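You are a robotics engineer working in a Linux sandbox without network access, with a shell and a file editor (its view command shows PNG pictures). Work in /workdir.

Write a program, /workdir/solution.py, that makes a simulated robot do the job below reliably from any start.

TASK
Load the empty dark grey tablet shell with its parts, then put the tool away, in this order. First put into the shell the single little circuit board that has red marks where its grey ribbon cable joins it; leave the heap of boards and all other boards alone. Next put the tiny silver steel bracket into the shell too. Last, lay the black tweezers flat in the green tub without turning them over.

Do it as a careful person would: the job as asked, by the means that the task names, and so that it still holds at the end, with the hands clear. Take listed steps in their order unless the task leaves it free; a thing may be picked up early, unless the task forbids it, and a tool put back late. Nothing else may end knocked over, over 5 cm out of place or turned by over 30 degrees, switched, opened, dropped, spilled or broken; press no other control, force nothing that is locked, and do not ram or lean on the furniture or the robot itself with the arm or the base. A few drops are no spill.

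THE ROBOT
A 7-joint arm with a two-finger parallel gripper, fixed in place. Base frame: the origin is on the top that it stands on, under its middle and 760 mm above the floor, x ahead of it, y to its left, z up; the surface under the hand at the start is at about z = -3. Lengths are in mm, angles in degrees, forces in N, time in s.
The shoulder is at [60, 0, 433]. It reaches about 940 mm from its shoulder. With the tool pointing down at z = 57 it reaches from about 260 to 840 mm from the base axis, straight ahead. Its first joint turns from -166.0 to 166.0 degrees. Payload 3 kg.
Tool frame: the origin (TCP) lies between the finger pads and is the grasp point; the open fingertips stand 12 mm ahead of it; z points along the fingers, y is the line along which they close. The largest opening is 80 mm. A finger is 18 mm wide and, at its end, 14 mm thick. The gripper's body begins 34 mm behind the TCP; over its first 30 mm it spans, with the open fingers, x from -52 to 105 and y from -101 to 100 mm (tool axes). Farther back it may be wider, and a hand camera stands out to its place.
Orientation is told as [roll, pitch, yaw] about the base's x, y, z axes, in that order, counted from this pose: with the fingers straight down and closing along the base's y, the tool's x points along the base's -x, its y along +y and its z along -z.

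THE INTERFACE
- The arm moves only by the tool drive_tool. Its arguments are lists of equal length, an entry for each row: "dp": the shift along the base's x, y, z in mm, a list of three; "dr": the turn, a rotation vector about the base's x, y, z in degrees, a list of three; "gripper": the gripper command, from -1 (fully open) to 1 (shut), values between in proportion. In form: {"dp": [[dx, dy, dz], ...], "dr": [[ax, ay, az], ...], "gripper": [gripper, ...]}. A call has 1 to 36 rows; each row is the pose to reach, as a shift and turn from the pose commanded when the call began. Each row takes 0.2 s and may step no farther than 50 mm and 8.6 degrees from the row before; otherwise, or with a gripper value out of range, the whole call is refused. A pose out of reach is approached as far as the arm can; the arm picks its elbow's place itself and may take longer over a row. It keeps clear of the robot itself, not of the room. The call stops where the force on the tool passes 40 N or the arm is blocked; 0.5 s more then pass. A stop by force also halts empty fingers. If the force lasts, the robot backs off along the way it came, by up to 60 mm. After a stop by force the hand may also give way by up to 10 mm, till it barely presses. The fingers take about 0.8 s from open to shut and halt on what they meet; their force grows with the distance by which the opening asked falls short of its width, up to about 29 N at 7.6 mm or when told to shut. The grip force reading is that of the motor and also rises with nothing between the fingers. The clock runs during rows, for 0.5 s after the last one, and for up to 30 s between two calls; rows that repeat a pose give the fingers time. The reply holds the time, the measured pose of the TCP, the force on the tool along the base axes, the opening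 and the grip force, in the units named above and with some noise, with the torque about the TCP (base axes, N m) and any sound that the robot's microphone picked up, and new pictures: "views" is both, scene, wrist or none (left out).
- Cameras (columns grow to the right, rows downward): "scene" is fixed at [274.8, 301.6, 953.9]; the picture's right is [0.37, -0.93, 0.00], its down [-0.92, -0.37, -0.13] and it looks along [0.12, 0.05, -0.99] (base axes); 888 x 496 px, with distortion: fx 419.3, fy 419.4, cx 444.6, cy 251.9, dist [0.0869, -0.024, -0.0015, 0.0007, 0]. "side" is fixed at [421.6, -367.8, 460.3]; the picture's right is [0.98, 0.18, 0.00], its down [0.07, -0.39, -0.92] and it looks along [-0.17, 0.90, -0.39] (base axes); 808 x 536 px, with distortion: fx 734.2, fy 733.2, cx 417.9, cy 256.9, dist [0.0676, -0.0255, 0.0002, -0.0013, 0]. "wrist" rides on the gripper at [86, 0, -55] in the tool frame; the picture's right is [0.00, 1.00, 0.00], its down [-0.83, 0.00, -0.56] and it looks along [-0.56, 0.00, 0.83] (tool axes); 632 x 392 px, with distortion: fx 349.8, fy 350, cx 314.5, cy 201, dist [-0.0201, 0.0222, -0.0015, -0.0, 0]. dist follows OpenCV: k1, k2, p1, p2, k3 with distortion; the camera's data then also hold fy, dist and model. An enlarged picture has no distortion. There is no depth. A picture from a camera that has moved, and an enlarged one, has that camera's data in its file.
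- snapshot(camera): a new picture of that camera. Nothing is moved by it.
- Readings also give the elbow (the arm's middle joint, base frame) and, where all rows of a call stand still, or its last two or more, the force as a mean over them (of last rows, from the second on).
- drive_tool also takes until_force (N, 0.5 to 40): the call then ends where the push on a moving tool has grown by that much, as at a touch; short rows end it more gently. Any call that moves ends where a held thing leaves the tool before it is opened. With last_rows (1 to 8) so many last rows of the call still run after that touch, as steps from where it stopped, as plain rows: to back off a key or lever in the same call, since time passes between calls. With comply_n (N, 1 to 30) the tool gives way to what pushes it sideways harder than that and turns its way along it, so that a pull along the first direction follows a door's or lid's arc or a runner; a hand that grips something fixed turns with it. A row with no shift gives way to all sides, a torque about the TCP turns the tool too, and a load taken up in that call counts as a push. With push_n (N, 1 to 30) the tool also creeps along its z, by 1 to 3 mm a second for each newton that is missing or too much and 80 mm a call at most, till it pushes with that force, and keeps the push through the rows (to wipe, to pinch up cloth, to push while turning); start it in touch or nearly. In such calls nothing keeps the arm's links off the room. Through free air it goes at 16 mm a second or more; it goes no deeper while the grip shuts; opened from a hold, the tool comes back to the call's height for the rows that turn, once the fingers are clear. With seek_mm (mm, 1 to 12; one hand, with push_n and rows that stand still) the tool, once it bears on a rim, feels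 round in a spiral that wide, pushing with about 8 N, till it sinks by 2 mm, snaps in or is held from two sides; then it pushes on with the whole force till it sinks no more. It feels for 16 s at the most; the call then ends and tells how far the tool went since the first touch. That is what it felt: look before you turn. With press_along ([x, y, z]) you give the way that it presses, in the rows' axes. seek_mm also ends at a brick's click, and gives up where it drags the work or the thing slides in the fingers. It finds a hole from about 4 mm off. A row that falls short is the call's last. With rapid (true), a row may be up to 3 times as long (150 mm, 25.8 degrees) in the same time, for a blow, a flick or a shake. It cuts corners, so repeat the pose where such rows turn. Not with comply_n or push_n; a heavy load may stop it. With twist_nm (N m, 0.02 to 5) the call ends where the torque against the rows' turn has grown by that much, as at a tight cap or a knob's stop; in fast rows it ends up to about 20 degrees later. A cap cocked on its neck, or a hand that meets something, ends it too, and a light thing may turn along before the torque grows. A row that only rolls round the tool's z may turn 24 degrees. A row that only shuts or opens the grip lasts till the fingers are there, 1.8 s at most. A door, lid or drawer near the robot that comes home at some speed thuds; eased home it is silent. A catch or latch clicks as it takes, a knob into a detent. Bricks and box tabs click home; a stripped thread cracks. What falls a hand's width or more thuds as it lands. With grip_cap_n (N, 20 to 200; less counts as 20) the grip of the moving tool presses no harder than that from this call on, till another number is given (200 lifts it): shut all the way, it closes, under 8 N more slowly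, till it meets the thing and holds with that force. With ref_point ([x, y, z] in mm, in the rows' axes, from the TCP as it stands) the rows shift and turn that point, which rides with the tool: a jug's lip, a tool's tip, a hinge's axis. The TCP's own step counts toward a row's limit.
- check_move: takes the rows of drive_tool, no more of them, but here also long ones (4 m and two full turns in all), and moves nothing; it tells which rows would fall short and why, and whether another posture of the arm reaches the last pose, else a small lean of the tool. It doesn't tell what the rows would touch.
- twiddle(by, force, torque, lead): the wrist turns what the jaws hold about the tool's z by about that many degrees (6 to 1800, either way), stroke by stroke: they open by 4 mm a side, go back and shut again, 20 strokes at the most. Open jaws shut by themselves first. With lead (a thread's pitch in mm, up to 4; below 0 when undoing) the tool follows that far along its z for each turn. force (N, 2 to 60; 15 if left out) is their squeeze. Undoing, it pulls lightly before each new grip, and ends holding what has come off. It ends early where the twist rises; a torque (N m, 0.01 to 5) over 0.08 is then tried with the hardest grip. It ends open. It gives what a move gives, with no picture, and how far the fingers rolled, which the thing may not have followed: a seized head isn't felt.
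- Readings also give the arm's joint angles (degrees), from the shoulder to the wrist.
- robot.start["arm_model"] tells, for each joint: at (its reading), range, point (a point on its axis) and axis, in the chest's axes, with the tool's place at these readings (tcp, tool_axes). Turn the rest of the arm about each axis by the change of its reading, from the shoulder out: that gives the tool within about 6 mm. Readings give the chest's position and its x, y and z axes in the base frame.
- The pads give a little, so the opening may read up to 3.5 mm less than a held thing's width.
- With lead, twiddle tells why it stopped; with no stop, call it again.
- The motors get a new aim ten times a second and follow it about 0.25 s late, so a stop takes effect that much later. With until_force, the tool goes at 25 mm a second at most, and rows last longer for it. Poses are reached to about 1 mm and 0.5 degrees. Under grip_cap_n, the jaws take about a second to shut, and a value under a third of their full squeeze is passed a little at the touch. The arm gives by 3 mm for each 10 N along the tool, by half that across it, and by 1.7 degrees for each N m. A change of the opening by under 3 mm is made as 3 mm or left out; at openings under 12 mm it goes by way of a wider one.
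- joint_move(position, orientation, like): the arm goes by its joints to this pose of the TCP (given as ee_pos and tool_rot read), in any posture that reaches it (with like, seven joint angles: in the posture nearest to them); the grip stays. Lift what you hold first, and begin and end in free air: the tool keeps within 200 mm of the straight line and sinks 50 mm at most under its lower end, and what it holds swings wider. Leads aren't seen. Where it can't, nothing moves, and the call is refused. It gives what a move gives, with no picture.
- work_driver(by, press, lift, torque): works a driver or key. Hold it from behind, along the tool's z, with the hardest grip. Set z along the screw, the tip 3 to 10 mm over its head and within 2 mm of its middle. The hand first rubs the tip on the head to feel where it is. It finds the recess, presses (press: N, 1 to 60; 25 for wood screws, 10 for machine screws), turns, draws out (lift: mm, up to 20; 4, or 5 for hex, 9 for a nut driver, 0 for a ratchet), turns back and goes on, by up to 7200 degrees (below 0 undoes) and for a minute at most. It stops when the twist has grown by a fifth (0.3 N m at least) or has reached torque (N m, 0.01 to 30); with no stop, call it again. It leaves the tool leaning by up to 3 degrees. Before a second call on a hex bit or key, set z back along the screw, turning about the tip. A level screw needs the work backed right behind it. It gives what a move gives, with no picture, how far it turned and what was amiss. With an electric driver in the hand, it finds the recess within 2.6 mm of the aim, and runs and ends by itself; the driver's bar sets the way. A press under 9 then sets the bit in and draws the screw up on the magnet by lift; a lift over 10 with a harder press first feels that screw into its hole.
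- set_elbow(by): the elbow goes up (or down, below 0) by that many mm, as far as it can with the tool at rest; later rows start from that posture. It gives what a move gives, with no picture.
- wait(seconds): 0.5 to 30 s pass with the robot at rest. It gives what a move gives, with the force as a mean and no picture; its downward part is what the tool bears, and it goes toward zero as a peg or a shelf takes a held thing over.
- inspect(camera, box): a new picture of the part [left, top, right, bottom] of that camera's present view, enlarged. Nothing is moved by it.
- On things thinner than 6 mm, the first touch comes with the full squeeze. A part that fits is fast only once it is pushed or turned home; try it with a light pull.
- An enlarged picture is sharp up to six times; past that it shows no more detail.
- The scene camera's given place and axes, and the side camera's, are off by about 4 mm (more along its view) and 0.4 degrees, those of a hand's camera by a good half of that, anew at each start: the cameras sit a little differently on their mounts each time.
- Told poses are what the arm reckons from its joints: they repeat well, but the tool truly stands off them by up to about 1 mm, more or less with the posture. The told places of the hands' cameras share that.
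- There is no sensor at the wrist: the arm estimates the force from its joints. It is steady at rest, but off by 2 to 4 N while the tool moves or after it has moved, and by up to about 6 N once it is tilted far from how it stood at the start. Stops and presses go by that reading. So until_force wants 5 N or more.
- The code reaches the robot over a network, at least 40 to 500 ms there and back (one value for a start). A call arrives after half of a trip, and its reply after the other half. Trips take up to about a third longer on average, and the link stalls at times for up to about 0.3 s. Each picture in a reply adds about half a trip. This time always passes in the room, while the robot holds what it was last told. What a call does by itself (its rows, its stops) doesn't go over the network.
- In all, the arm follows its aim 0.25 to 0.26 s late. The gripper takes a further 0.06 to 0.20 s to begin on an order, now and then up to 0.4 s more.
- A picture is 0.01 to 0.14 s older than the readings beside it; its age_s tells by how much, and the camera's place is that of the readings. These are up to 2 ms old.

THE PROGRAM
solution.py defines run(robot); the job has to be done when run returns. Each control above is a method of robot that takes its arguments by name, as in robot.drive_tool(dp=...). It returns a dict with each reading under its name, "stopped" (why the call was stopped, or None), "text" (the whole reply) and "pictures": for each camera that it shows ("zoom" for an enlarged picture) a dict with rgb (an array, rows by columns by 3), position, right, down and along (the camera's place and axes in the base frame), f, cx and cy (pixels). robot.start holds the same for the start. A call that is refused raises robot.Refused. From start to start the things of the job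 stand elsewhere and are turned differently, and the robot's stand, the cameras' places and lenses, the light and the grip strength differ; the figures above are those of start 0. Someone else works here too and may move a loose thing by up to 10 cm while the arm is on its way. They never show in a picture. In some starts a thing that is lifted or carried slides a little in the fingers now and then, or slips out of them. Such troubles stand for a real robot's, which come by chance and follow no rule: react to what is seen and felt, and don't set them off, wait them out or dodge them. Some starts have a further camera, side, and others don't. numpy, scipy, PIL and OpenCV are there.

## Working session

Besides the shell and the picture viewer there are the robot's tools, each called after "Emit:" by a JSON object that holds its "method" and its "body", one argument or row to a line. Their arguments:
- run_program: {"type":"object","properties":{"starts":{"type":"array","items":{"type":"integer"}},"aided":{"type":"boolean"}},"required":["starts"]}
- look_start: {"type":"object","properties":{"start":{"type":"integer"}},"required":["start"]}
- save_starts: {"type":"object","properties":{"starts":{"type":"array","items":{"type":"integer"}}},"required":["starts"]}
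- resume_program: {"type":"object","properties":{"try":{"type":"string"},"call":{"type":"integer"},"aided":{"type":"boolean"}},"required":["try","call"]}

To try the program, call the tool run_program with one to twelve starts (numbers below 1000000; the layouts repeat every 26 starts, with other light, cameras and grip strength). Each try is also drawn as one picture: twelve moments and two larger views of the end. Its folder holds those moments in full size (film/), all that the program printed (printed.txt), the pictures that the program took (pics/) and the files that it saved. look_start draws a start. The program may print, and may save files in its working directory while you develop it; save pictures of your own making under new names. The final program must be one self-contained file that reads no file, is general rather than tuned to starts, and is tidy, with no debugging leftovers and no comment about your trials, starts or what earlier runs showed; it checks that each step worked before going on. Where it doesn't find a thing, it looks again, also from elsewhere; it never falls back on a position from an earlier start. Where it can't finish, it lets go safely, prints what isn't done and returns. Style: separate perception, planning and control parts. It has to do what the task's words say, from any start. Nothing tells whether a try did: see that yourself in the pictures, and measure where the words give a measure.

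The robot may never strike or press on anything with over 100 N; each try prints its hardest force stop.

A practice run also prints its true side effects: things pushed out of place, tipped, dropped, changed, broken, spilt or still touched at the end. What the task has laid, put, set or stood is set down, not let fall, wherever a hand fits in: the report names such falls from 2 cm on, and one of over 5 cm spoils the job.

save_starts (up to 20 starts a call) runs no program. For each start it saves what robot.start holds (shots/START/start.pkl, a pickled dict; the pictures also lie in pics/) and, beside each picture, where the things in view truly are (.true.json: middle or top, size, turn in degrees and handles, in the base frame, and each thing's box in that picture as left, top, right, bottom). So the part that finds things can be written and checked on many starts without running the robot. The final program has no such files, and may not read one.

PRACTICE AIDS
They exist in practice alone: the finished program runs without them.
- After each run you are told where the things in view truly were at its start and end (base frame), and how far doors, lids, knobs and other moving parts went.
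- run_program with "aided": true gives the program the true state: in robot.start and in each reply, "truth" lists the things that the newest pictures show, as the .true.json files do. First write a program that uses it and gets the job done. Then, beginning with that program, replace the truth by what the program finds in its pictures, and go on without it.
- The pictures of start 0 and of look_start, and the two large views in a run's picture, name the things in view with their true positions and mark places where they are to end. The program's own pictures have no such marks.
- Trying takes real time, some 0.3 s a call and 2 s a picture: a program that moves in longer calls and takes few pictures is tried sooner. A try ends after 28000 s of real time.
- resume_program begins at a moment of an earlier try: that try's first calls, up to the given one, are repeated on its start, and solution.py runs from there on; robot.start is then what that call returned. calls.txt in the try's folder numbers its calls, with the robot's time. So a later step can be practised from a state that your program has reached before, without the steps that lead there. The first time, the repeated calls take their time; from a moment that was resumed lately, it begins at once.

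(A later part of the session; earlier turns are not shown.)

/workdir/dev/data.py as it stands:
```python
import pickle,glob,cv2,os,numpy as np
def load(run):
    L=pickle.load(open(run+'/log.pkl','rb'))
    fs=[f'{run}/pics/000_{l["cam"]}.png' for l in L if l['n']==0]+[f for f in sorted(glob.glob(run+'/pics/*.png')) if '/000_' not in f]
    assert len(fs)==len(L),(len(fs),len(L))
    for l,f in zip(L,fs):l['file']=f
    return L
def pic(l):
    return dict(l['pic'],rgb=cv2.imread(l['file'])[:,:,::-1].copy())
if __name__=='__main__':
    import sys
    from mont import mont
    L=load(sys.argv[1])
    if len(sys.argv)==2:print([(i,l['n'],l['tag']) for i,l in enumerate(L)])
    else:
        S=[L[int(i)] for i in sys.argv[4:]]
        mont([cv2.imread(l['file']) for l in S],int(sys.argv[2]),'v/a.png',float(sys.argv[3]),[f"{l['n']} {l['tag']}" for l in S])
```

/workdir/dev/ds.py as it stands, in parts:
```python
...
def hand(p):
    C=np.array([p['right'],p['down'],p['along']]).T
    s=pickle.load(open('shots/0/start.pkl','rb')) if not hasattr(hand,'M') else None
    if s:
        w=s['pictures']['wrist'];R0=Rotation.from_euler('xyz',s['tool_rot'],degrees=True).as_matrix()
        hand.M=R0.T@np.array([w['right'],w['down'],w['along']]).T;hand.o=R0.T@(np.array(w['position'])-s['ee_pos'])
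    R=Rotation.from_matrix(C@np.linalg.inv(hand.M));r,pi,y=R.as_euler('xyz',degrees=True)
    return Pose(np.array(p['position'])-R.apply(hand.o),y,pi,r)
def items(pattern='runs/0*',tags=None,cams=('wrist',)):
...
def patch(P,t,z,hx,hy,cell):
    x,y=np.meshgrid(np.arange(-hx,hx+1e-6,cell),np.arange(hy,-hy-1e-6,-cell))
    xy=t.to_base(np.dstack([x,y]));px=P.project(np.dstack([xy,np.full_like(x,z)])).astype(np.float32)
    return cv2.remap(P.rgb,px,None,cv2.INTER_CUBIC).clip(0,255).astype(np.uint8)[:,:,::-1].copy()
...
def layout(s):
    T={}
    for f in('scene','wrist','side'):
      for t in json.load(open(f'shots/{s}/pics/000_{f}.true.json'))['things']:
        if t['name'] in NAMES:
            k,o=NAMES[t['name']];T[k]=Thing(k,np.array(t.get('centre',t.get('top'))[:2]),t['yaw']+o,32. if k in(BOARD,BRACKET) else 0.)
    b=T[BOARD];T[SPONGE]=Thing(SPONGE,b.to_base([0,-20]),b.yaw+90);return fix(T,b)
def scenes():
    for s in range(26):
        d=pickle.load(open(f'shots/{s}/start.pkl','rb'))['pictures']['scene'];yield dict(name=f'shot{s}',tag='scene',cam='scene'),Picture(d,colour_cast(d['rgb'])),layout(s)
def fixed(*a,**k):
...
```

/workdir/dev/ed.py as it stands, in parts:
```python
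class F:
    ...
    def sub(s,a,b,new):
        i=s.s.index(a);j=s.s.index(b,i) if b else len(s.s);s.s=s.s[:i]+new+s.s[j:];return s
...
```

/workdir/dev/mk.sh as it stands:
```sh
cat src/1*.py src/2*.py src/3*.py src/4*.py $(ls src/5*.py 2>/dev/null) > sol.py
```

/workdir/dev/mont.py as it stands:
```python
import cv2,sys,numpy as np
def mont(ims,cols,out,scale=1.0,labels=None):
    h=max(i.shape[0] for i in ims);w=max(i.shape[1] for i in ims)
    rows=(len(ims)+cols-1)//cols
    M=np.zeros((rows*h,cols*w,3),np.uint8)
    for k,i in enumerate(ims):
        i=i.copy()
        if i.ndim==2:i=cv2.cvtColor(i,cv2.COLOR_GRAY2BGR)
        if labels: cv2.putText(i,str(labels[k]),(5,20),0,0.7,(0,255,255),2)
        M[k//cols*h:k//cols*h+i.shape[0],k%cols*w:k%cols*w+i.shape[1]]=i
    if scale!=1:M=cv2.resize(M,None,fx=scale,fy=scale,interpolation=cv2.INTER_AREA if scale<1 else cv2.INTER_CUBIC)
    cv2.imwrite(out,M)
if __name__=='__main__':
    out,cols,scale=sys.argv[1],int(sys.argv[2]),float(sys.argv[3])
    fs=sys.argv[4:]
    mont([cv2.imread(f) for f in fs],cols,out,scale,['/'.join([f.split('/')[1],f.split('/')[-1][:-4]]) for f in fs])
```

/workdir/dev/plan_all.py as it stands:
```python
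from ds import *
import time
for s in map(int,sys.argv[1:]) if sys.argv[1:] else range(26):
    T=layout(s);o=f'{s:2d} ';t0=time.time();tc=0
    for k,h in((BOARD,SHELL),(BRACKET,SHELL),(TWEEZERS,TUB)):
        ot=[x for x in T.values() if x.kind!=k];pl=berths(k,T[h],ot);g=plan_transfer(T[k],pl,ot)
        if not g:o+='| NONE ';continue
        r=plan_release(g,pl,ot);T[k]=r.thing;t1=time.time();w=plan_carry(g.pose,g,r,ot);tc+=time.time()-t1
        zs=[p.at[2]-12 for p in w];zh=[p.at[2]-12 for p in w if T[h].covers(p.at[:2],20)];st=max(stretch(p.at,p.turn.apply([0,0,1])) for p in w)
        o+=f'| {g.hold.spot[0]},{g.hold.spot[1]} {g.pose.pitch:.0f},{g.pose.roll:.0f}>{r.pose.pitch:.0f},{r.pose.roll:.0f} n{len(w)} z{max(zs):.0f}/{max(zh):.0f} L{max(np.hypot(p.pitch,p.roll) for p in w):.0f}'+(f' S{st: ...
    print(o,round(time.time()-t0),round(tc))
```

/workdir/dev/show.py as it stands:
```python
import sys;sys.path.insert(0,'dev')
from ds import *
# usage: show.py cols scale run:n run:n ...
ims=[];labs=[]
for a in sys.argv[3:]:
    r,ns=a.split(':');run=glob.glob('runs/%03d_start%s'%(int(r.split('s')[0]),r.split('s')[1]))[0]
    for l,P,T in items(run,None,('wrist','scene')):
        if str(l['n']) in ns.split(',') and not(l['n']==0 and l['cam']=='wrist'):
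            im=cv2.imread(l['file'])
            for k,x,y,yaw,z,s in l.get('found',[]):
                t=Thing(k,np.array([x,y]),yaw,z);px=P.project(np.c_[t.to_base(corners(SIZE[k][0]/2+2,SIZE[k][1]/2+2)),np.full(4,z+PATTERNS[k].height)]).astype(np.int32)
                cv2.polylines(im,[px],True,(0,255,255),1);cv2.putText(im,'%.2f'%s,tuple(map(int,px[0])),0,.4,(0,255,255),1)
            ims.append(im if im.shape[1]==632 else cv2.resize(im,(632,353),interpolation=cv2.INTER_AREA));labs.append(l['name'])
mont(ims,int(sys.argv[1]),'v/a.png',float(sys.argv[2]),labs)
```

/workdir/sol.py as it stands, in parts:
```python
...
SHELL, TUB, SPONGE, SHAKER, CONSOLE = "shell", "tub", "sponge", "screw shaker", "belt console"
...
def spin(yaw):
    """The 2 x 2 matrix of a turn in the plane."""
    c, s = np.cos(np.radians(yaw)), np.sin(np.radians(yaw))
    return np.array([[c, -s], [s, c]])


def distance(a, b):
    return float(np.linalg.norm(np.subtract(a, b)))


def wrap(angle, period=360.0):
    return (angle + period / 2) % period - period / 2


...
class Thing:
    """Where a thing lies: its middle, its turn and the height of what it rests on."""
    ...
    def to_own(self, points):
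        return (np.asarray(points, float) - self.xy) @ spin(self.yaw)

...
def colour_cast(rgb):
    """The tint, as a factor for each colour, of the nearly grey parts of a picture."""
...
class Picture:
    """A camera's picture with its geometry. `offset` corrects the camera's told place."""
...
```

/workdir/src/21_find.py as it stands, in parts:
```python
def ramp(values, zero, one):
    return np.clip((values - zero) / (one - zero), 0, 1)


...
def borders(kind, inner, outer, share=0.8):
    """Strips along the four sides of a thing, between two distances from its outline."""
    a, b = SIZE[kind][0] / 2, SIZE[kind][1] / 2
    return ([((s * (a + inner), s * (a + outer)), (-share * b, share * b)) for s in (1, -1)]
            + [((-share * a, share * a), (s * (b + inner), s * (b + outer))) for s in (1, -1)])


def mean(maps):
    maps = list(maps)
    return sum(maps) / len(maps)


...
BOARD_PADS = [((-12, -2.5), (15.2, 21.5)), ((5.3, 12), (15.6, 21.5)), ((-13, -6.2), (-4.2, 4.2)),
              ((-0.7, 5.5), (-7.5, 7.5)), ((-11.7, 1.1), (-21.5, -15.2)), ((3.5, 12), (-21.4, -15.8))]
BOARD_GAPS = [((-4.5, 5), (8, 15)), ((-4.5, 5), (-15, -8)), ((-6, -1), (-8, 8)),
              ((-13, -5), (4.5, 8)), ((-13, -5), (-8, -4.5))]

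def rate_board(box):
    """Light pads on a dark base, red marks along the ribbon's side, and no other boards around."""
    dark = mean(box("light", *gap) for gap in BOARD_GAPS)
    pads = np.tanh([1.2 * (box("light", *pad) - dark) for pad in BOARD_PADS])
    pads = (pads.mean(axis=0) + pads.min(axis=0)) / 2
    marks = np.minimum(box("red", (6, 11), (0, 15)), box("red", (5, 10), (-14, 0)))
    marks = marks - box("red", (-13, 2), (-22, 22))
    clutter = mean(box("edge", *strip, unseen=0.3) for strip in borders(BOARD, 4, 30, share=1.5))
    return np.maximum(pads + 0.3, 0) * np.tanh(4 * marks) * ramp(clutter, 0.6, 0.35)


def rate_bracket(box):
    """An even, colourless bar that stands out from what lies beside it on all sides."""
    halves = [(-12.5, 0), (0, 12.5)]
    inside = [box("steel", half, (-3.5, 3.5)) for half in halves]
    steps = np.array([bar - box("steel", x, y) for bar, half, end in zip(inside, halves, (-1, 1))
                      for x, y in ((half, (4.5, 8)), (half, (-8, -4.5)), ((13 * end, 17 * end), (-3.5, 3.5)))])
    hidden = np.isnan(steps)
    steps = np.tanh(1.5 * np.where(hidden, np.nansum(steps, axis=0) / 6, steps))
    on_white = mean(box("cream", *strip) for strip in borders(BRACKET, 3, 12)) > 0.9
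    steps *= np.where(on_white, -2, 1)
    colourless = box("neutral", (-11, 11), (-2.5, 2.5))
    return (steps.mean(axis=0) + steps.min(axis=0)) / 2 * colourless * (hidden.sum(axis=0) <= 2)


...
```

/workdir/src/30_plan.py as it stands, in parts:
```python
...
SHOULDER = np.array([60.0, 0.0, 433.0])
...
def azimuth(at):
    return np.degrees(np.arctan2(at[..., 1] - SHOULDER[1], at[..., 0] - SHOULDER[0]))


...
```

```bash
cd /workdir && bash dev/mk.sh && python3 dev/show.py 2 1 15s10:6,22,24,28; cat dev/x1.py | head -60; cat dev/slides.py; python3 dev/slides.py 15; python3 dev/slides.py 14
```

```text
def run(robot):
    arm=Arm(robot);arm.limber_up()
    def tr():
        r=robot.snapshot(camera='wrist');return {t['name']:t for t in r['truth']}.get('tweezers')
    t=[t for t in robot.start['truth'] if t['name']=='tweezers'][0];print(t);home=np.array(t['centre'][:2])
    for h,x,v in ((17,-10,0),(17,-10,15),(40,-10,0),(40,-10,15),(40,-10,15),(17,20,15),(40,20,15),(40,-40,15),(40,-10,25),(60,-10,15),(40,-10,15),(40,5,15)):
        b=Thing(TWEEZERS,np.array(t['centre'][:2]),t['yaw']+180)
        p=Pose(np.r_[b.to_base([x,0]),12],45+azimuth(b.xy)+wrap(b.yaw-45-azimuth(b.xy),180));g=Grasp(b,Hold((x,0),0,4,8,5,0),p,0)
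        arm.travel(p.raised(60),72);arm.pinch(g);w=arm.width
        try:
            arm.move(arm.pose.raised(h),step=SLOW)
            q=arm.pose;d=np.r_[spin(q.yaw)[:,1],0];d*=np.sign(d[:2]@(home-b.xy)+1e-3)
            arm._drive([q.shifted(d*v*i) for i in range(1,6)],[0,14,14,14,14])
        except Mishap as e:print(e)
        arm.opening=80;arm.move(arm.pose.at_height(110));t=tr();print(h,x,v,'w',w,t['centre'],t['yaw'],t.get('tilt'))
    print(' '*3000)
import sys,glob,re
for pat in sys.argv[1:]:
  for run in sorted(glob.glob('runs/%03d_*'%int(pat))):
    T={};o=[];last=None
    for l in open(run+'/printed.txt'):
        m=re.match(r'   TRUTH (\w+) \[.*\] yaw \S+ z (\S+) s (\S+)',l)
        if m:T[m[1]]=(float(m[2]),float(m[3]))
        m=re.match(r'\d+ (take|deliver.set_down.lower.feel) (\w+) (\S+) \[\S+ \S+ (\S+)\].* w (\S+)',l)
        if m and m[2] in T and (m[1],m[2])!=last:
            last=(m[1],m[2]);o.append((' | '+m[2][:3]+' ' if m[1]=='take' else ' > ')+'%.0f/%.0f° w%s'%(T[m[2]][0]-float(m[4])+12,T[m[2]][1],m[5]))
    print(run[5:],''.join(o))
015_start1  | boa -3/6° w24.2 > -4/3° w23.8 | bra -1/1° w25.1 > -1/0° w25.1 | twe -1/1° w1.1 > -2/1° w1.1
015_start10  | boa 2/1° w43.0
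015_start12  | boa 2/0° w42.8 > -2/3° w42.7 | bra 2/2° w25.1 > 1/9° w25.1 | twe 1/1° w1.1 > 1/1° w1.1
015_start15  | boa 2/0° w42.9 > 2/0° w42.9 | bra 0/3° w25.1 > 0/3° w25.1 | twe -2/1° w1.5 > -2/1° w1.5
015_start7  | boa 2/1° w42.8 > 1/1° w42.8 | bra 2/0° w25.2 > 1/1° w25.2 | twe -1/1° w1.2 > -0/1° w1.2
015_start9  | boa 2/0° w42.8 > -1/2° w42.8 | bra 1/0° w25.2 > -1/1° w24.8 | twe -3/8° w1.2 > -4/1° w1.2
014_start0  | boa 2/1° w42.9 > 2/0° w42.9 | bra 1/2° w25.2 > 1/1° w25.2 | twe -0/1° w1.2 > -0/1° w1.2
014_start10  | boa 2/1° w43.0 > -5/12° w42.8 | bra 1/1° w25.2 > 0/1° w25.0
014_start4  | boa 2/0° w43.2 > 2/1° w43.2 | bra 2/0° w25.4 > 2/0° w25.4 | twe -1/1° w1.4 > -0/1° w1.4
014_start5  | boa 2/1° w42.7 > 2/0° w42.7 | bra 1/3° w25.0 > 1/3° w25.0 | twe -2/1° w1.0 > -2/2° w0.7
014_start6  | boa 2/0° w42.8 > 2/0° w42.8 | bra 1/3° w25.2 > 0/3° w25.2 | twe -1/1° w1.4 > -0/1° w1.4
014_start7 
```

View /workdir/v/a.png

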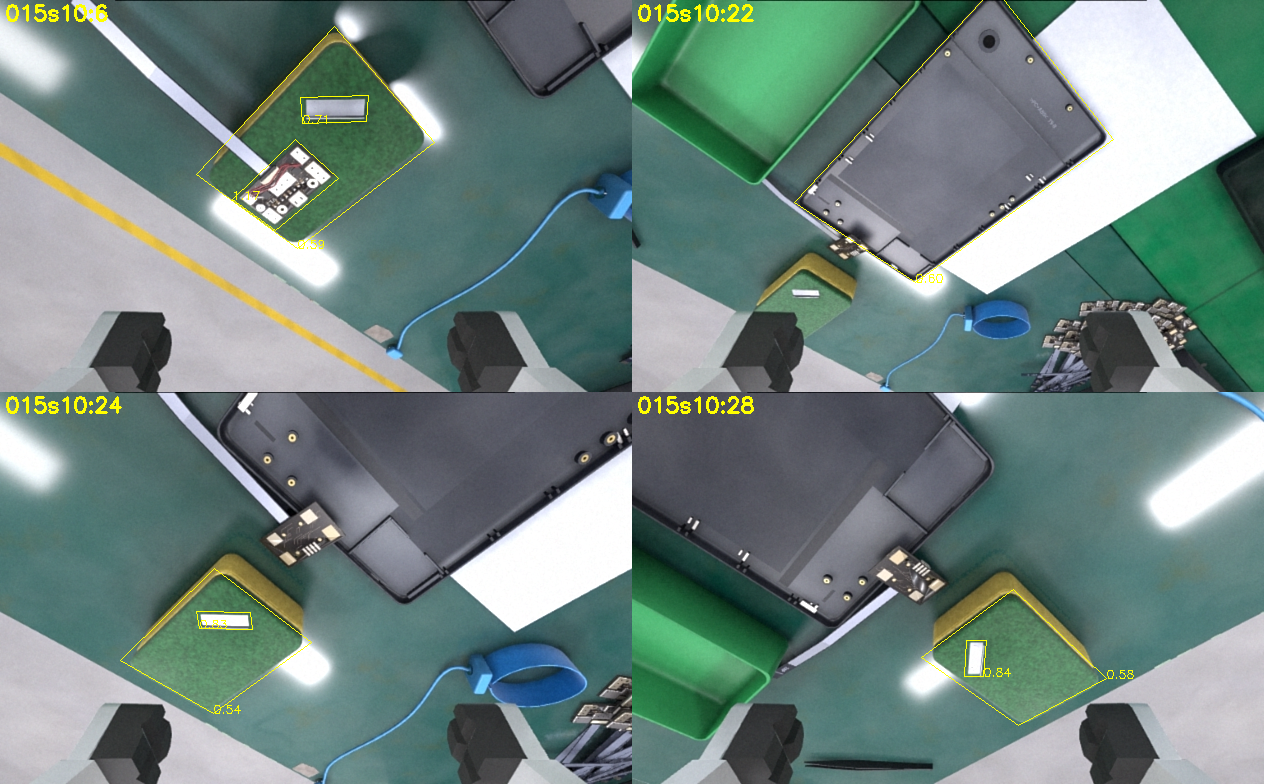

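```bash
cd /workdir && python3 dev/plan_all.py; cat > dev/t5.py <<'E'
from ds import *
for s in range(26):
    T=layout(s)
    print(s,' '.join(f"{k[:3]} r{distance(t.xy,SHOULDER[:2]):.0f} a{azimuth(t.xy):.0f} y{wrap(t.yaw-azimuth(t.xy)):.0f} |" for k,t in T.items() if k in(BOARD,BRACKET,TWEEZERS,SHELL,TUB)))
E
python3 dev/t5.py
```

```text
 0 | 2,0 0,0>0,0 n23 z43/40 L16 | 0,0 0,0>0,0 n15 z40/40 L0 | -5,0 0,0>0,0 n15 z40/40 L0  10 4
 1 | 0,-15.5 16,-4>28,0 n46 z70/40 L36 | 0,0 -24,0>-20,0 n18 z40/40 L24 | -5,0 0,0>0,0 n14 z40/40 L0  13 4
 2 | 0,15.5 0,0>0,0 n31 z46/40 L15 | 0,0 0,0>0,0 n14 z40/40 L0 | -5,0 0,0>0,0 n14 z40/40 L0  11 4
 3 | NONE | 0,0 -24,0>-24,0 n17 z40/40 L24 | NONE  4 1
 4 | 2,0 0,0>0,0 n23 z43/41 L15 | 0,0 0,0>0,0 n15 z40/40 L0 | -5,0 0,0>0,0 n21 z40/40 L0  10 6
 5 | 8,0 0,0>0,0 n23 z44/40 L18 | 0,0 0,0>0,0 n19 z40/40 L0 | -5,0 0,0>0,0 n20 z40/40 L0  12 5
 6 | 2,0 0,0>0,0 n28 z42/40 L16 | 0,0 0,0>0,0 n20 z40/40 L0 | -5,0 0,0>0,0 n19 z40/40 L0  11 4
 7 | 8,0 0,0>0,0 n28 z44/41 L15 | 0,0 0,0>0,0 n19 z40/40 L0 | -5,0 0,0>0,0 n19 z40/40 L0  12 5
 8 | -5,0 0,0>0,0 n26 z41/40 L15 | 0,0 0,0>0,0 n19 z40/40 L0 | -35,0 12,0>12,0 n39 z43/41 L17  13 5
 9 | 2,0 0,0>0,0 n25 z42/41 L16 | 0,0 0,0>0,0 n17 z40/40 L0 | 25,0 -4,-8>-4,0 n23 z49/49 L30  9 3
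10 | -2,0 0,0>0,0 n22 z42/40 L15 | 0,0 0,0>0,0 n16 z40/40 L0 | -5,0 0,0>0,0 n19 z40/40 L0  11 4
11 | 0,15.5 0,0>0,0 n35 z47/44 L18 | 0,0 0,0>0,0 n18 z40/40 L0 | 5,0 0,0>0,0 n17 z75/44 L8  12 5
12 | 0,15.5 -4,0>-4,0 n22 z74/40 L17 | 0,0 -4,0>-8,0 n22 z40/40 L8 | -5,0 0,0>0,0 n15 z40/40 L0  16 5
13 | 2,0 0,0>0,0 n32 z42/40 L16 | 0,0 0,0>0,0 n22 z40/40 L0 | -5,0 0,0>0,0 n11 z40/40 L0  10 4
14 | 2,0 0,0>0,0 n25 z42/40 L19 | 0,0 0,0>0,0 n19 z40/40 L0 | -5,0 0,0>0,0 n19 z40/40 L0  11 5
15 | 2,0 0,0>0,0 n25 z44/40 L16 | 0,0 0,0>0,0 n20 z40/40 L0 | 25,0 12,0>12,0 n20 z56/56 L28  10 4
16 | 2,0 0,0>0,0 n27 z42/40 L16 | 0,0 0,0>0,0 n23 z40/40 L0 | -5,0 0,0>0,0 n15 z40/40 L0  10 4
17 | 2,0 0,0>0,0 n29 z43/40 L15 | 0,0 0,0>0,0 n22 z40/40 L0 | -5,0 0,0>0,0 n20 z40/40 L0  8 4
18 | 0,15.5 0,0>0,0 n25 z44/44 L15 | 0,0 0,0>0,0 n19 z40/40 L0 | -5,0 0,0>0,0 n21 z40/40 L0  10 4
19 | 0,-15.5 0,0>0,0 n26 z44/40 L16 | 0,0 0,0>0,0 n21 z40/40 L0 | -5,0 0,0>0,0 n30 z40/40 L0  14 5
20 | 2,0 0,0>0,0 n32 z42/40 L16 | 0,0 0,0>0,0 n22 z40/40 L0 | -52,0 -24,-12>-20,0 n22 z44/44 L35  10 5
21 | 5,0 0,0>0,0 n23 z43/43 L16 | 0,0 0,0>0,0 n16 z40/40 L0 | -5,0 0,0>0,0 n16 z40/40 L0  8 4
22 | 8,0 0,0>0,0 n20 z44/42 L17 | 0,0 0,0>0,0 n18 z40/40 L0 | -45,0 0,0>0,0 n23 z41/41 L10  13 4
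23 | 2,0 -8,0>-12,0 n25 z75/44 L26 | 0,0 8,0>12,0 n19 z40/40 L12 | 25,0 0,0>0,0 n17 z51/51 L23  13 4
24 | 2,0 0,0>0,0 n26 z43/42 L16 | 0,0 0,0>0,0 n17 z40/40 L0 | 45,0 -28,-12>-24,0 n29 z57/57 L50  7 4
25 | 5,0 4,0>-16,-4 n39 z66/42 L18 | 0,0 12,-4>24,0 n17 z40/40 L24 | 5,0 0,0>0,0 n17 z49/49 L10  16 4
0 boa r699 a59 y-104 | she r482 a69 y-24 | bra r665 a62 y137 | twe r526 a28 y-60 | tub r458 a47 y178 |
1 boa r784 a-96 y-174 | she r856 a-76 y78 | bra r785 a-92 y153 | twe r488 a-81 y58 | tub r636 a-77 y77 |
2 boa r750 a74 y-74 | she r537 a67 y-175 | bra r716 a72 y-2 | twe r722 a44 y69 | tub r622 a53 y-143 |
3 boa r869 a-45 y-45 | she r688 a-56 y-117 | bra r821 a-47 y-101 | twe r847 a-56 y-134 | tub r872 a-63 y-117 |
4 boa r640 a56 y-101 | she r420 a66 y158 | bra r580 a55 y140 | twe r673 a36 y49 | tub r410 a40 y-175 |
5 boa r640 a56 y-101 | she r415 a70 y76 | bra r593 a58 y-175 | twe r490 a23 y87 | tub r410 a40 y-175 |
6 boa r666 a65 y-110 | she r453 a74 y158 | bra r656 a67 y-40 | twe r637 a55 y-83 | tub r412 a54 y171 |
7 boa r728 a81 y-81 | she r499 a77 y11 | bra r691 a82 y-96 | twe r663 a51 y-69 | tub r568 a62 y-152 |
8 boa r728 a81 y-81 | she r499 a78 y20 | bra r696 a79 y-91 | twe r808 a69 y-43 | tub r568 a62 y-152 |
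9 boa r750 a74 y-74 | she r542 a67 y40 | bra r697 a72 y108 | twe r804 a60 y-128 | tub r622 a53 y-143 |
10 boa r699 a59 y-104 | she r474 a65 y162 | bra r652 a59 y121 | twe r685 a43 y-136 | tub r458 a47 y178 |
11 boa r734 a-96 y-174 | she r780 a-79 y-99 | bra r732 a-93 y142 | twe r387 a-73 y-22 | tub r587 a-76 y76 |
12 boa r734 a-96 y-174 | she r808 a-75 y77 | bra r710 a-92 y-95 | twe r417 a-79 y4 | tub r587 a-76 y76 |
13 boa r728 a81 y-81 | she r430 a82 y-170 | bra r674 a81 y99 | twe r655 a56 y-132 | tub r568 a62 y-152 |
14 boa r699 a59 y-104 | she r492 a76 y-113 | bra r646 a60 y75 | twe r668 a40 y-166 | tub r458 a47 y178 |
15 boa r750 a74 y-74 | she r532 a68 y41 | bra r726 a75 y-165 | twe r806 a45 y143 | tub r622 a53 y-143 |
16 boa r682 a51 y-96 | she r402 a63 y164 | bra r697 a53 y-12 | twe r641 a35 y-115 | tub r466 a34 y-169 |
17 boa r666 a65 y-110 | she r430 a84 y143 | bra r625 a63 y-23 | twe r652 a50 y86 | tub r412 a54 y171 |
18 boa r699 a59 y-104 | she r496 a67 y179 | bra r655 a60 y-35 | twe r719 a44 y122 | tub r458 a47 y178 |
19 boa r661 a3 y-93 | she r374 a12 y170 | bra r618 a2 y-136 | twe r733 a5 y-94 | tub r459 a-16 y-164 |
20 boa r715 a26 y-71 | she r423 a20 y-153 | bra r663 a25 y110 | twe r840 a13 y67 | tub r600 a5 y-140 |
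21 boa r699 a59 y-104 | she r493 a71 y-30 | bra r667 a62 y-67 | twe r644 a42 y-162 | tub r458 a47 y178 |
22 boa r750 a74 y-74 | she r537 a67 y-168 | bra r707 a74 y-2 | twe r776 a44 y-9 | tub r622 a53 y-143 |
23 boa r734 a-96 y-174 | she r810 a-79 y-114 | bra r730 a-92 y2 | twe r676 a-92 y91 | tub r587 a-76 y76 |
24 boa r750 a74 y-74 | she r543 a67 y34 | bra r697 a72 y108 | twe r843 a64 y-109 | tub r622 a53 y-143 |
25 boa r784 a-96 y-174 | she r832 a-80 y67 | bra r780 a-92 y2 | twe r708 a-88 y171 | tub r636 a-77 y77 |
```

```bash
cd /workdir && cat > dev/t6.py <<'E'
from ds import *
ims=[];labs=[]
for s in map(int,sys.argv[1:]):
    d=pickle.load(open(f'shots/{s}/start.pkl','rb'))['pictures']['scene'];P=Picture(d,colour_cast(d['rgb']));T=layout(s)
    f=Thing(TUB,T[TUB].xy,T[BOARD].yaw);im=patch(P,f,10,480,330,1.5)
    for r,c in((780,(0,255,255)),(850,(0,0,255))):
        p=f.to_own(SHOULDER[:2]+r*spin(np.arange(0,360,1))[:,0].T);cv2.polylines(im,[np.int32(np.c_[(p[:,0]+480)/1.5,(330-p[:,1])/1.5])],True,c,1)
    ims.append(im);labs.append(str(s))
mont(ims,2,'v/a.png',1,labs)
E
python3 dev/t6.py 3 24 20 1
```

```text
(no output)
```

View /workdir/v/a.png

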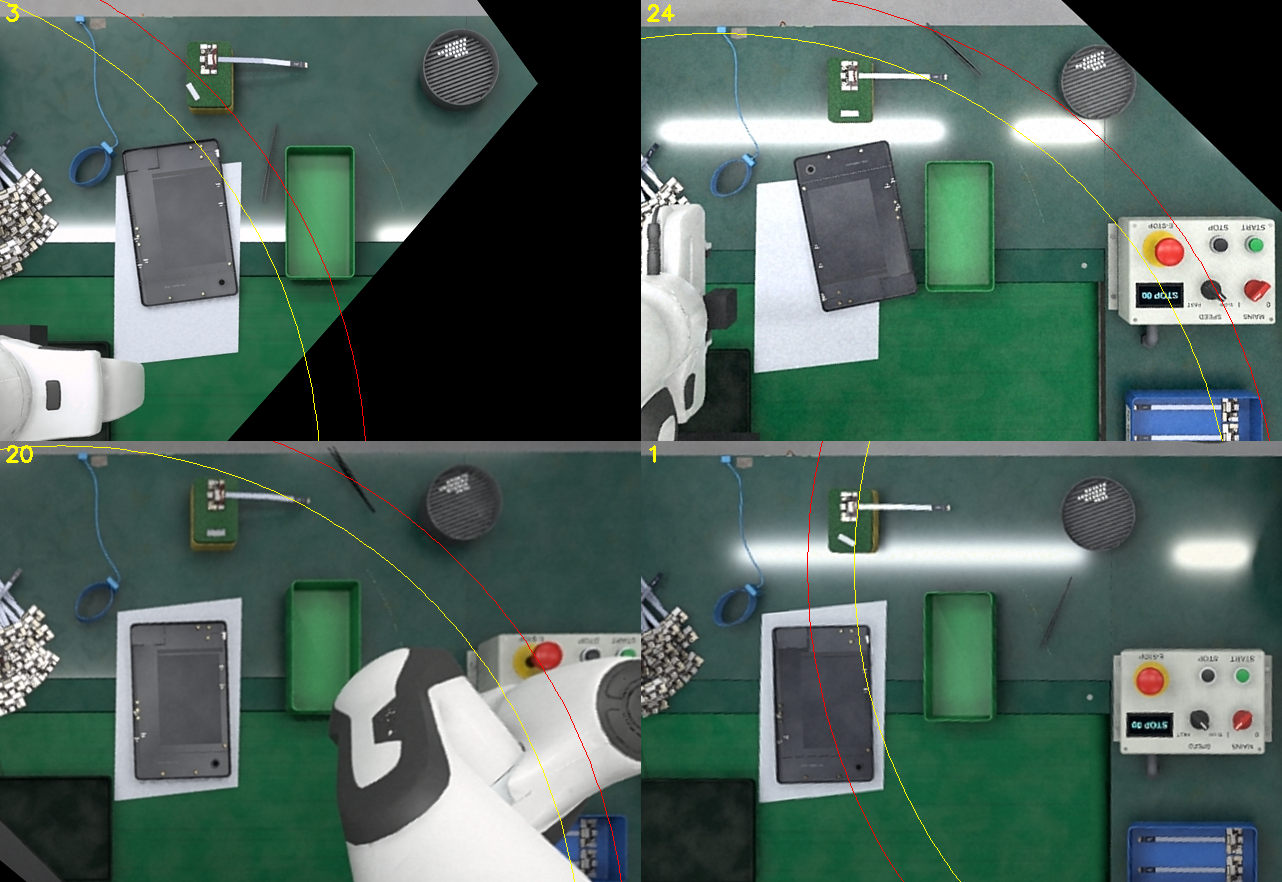

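```bash
cd /workdir && cat runs/016_start21/printed.txt | cut -c1-400 | head -20; ls runs/016_start21/pics | head -40; python3 - <<'E'
import sys,glob;sys.path.insert(0,'dev')
from mont import mont
import cv2
fs=sorted(glob.glob('runs/016_start21/pics/*wrist.png'))[1:10]
mont([cv2.imread(f)[60:330,200:440] for f in fs],5,'v/a.png',1.1,[f[-13:-10] for f in fs])
E
```

```text
{'name': 'tweezers', 'centre': [536.0, 434.0, 4.0], 'size': [120.0, 5.0, 8.0], 'yaw': 60.0, 'tilt': 1, 'foot_top_z': [-1.0, 9.0]}
17 -10 0 w 1.0 [541.0, 431.0, 4.0] 61.0 90
17 -10 15 w 6.5 [521.0, 442.0, 4.0] 61.0 90
40 -10 0 w 6.1 [521.0, 441.0, 4.0] 61.0 90
40 -10 15 w 6.5 [539.0, 430.0, 4.0] 60.0 90
40 -10 15 w 6.5 [515.0, 443.0, 4.0] 60.0 90
17 20 15 w 7.1 [535.0, 432.0, 4.0] 61.0 90
40 20 15 w 7.5 [516.0, 443.0, 4.0] 64.0 90
40 -40 15 w 6.1 [532.0, 435.0, 4.0] 64.0 90
40 -10 25 w 6.5 [567.0, 417.0, 4.0] 64.0 90
60 -10 15 w 6.5 [552.0, 424.0, 4.0] 64.0 90
40 -10 15 w 6.5 [531.0, 434.0, 4.0] 64.0 90
40 5 15 w 7.1 [553.0, 423.0, 4.0] 64.0 90
                                                                                                                                                                                                                                                                                                                                                                                                                
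000_scene.json
000_scene.png
000_side.json
000_side.png
000_wrist.json
000_wrist.png
016_wrist.json
016_wrist.png
029_wrist.json
029_wrist.png
042_wrist.json
042_wrist.png
055_wrist.json
055_wrist.png
068_wrist.json
068_wrist.png
080_wrist.json
080_wrist.png
093_wrist.json
093_wrist.png
106_wrist.json
106_wrist.png
118_wrist.json
118_wrist.png
129_wrist.json
129_wrist.png
141_wrist.json
141_wrist.png
152_wrist.json
152_wrist.png
```

View /workdir/v/a.png

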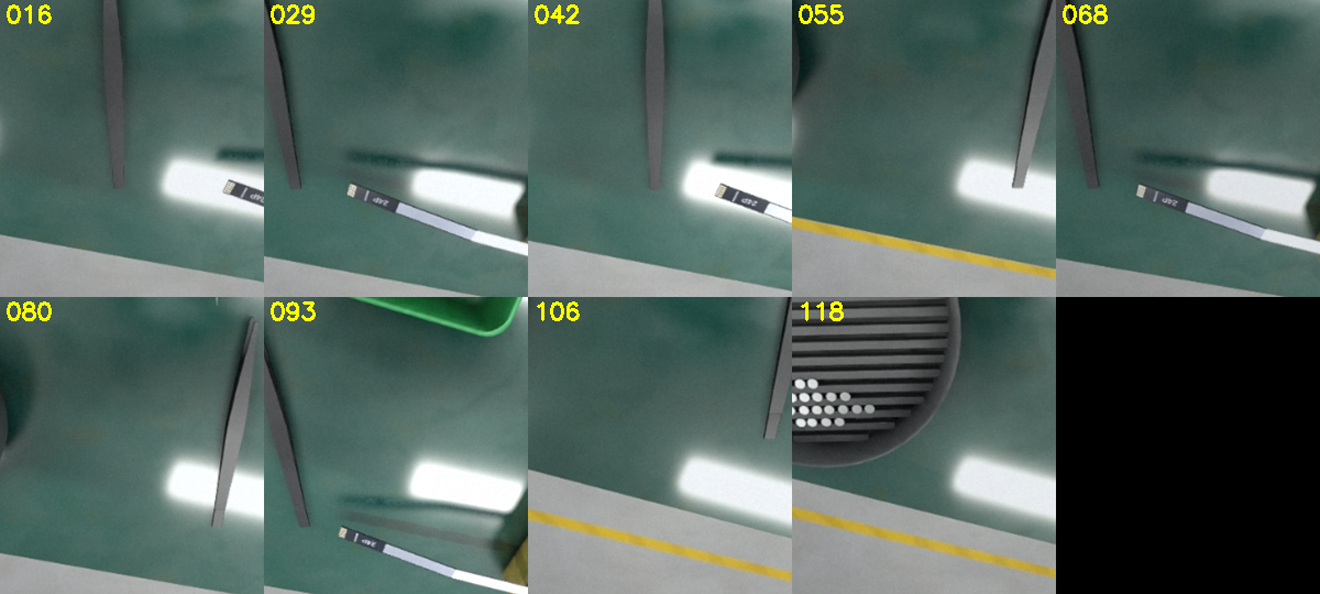

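```bash
cd /workdir && cat > dev/t7.py <<'E'
from ds import *
ims=[];labs=[]
for l,P,T in items('runs/015_start10'):
    if l['n'] in(24,26,28):
        b=T[BOARD];im=patch(P,b,9,34,30,0.16)
        for x in range(-30,31,10):
            for y in range(-30,31,10):cv2.circle(im,(int((x+34)/.16),int((30-y)/.16)),2,(0,0,255),-1)
        ims.append(im);labs.append(l['name'])
mont(ims,3,'v/a.png',1,labs)
E
python3 dev/t7.py
```

```text
(no output)
```

View /workdir/v/a.png

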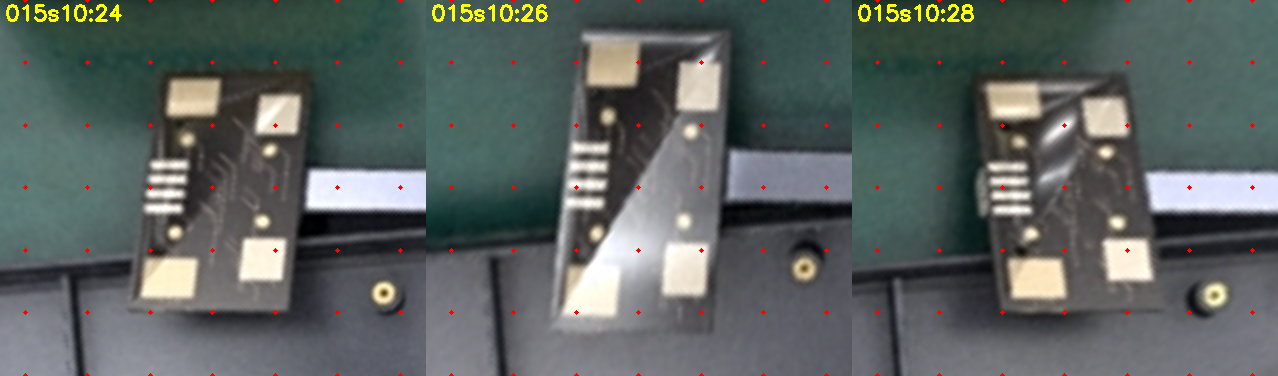

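```bash
cd /workdir && cat dev/ed.py && cp -r src src_bak1 && cat > dev/e.py <<'E'
from ed import *
with F('src/21_find.py') as f:
    f.sub('def rate_board(box):','def rate_bracket(box):','''BACK_PADS = [(x, (side * near, side * far)) for side in (1, -1)
             for x, near, far in (((-11, -3), 13, 19), ((4, 11), 9.5, 16), ((-12, -6), 0, 4.5), ((14, 30), 0, 3))]
BACK_GAPS = [(x, (side * near, side * far)) for side in (1, -1)
             for x, near, far in (((-2, 3), 8, 19), ((-4, 12), 0, 4.5), ((-12, -8), 6, 11))]


def pad_contrast(box, pads, gaps):
    dark = mean(box("light", *gap) for gap in gaps)
    steps = np.tanh([1.2 * (box("light", *pad) - dark) for pad in pads])
    return (steps.mean(axis=0) + steps.min(axis=0)) / 2


def lies_alone(box):
    """Tells a single board from one of the heap."""
    return ramp(mean(box("edge", *strip, unseen=0.3) for strip in borders(BOARD, 4, 30, share=1.5)), 0.6, 0.35)


def rate_board(box):
    """Light pads on a dark base, with red marks along the ribbon's side."""
    marks = np.minimum(box("red", (6, 11), (0, 15)), box("red", (5, 10), (-14, 0)))
    marks = marks - box("red", (-13, 2), (-22, 22))
    return np.maximum(pad_contrast(box, BOARD_PADS, BOARD_GAPS) + 0.3, 0) * np.tanh(4 * marks) * lies_alone(box)


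def rate_board_back(box):
    return pad_contrast(box, BACK_PADS, BACK_GAPS) * lies_alone(box)


''')
E
sed -n 1,30p dev/ed.py >/dev/null
```

```text
class F:
    def __init__(s,p):s.p=p;s.s=open(p).read()
    def sub(s,a,b,new):
        i=s.s.index(a);j=s.s.index(b,i) if b else len(s.s);s.s=s.s[:i]+new+s.s[j:];return s
    def rep(s,a,b):
        assert a in s.s,a
        s.s=s.s.replace(a,b);return s
    def __enter__(s):return s
    def __exit__(s,t,*a):
        if t is None:open(s.p,'w').write(s.s)
```

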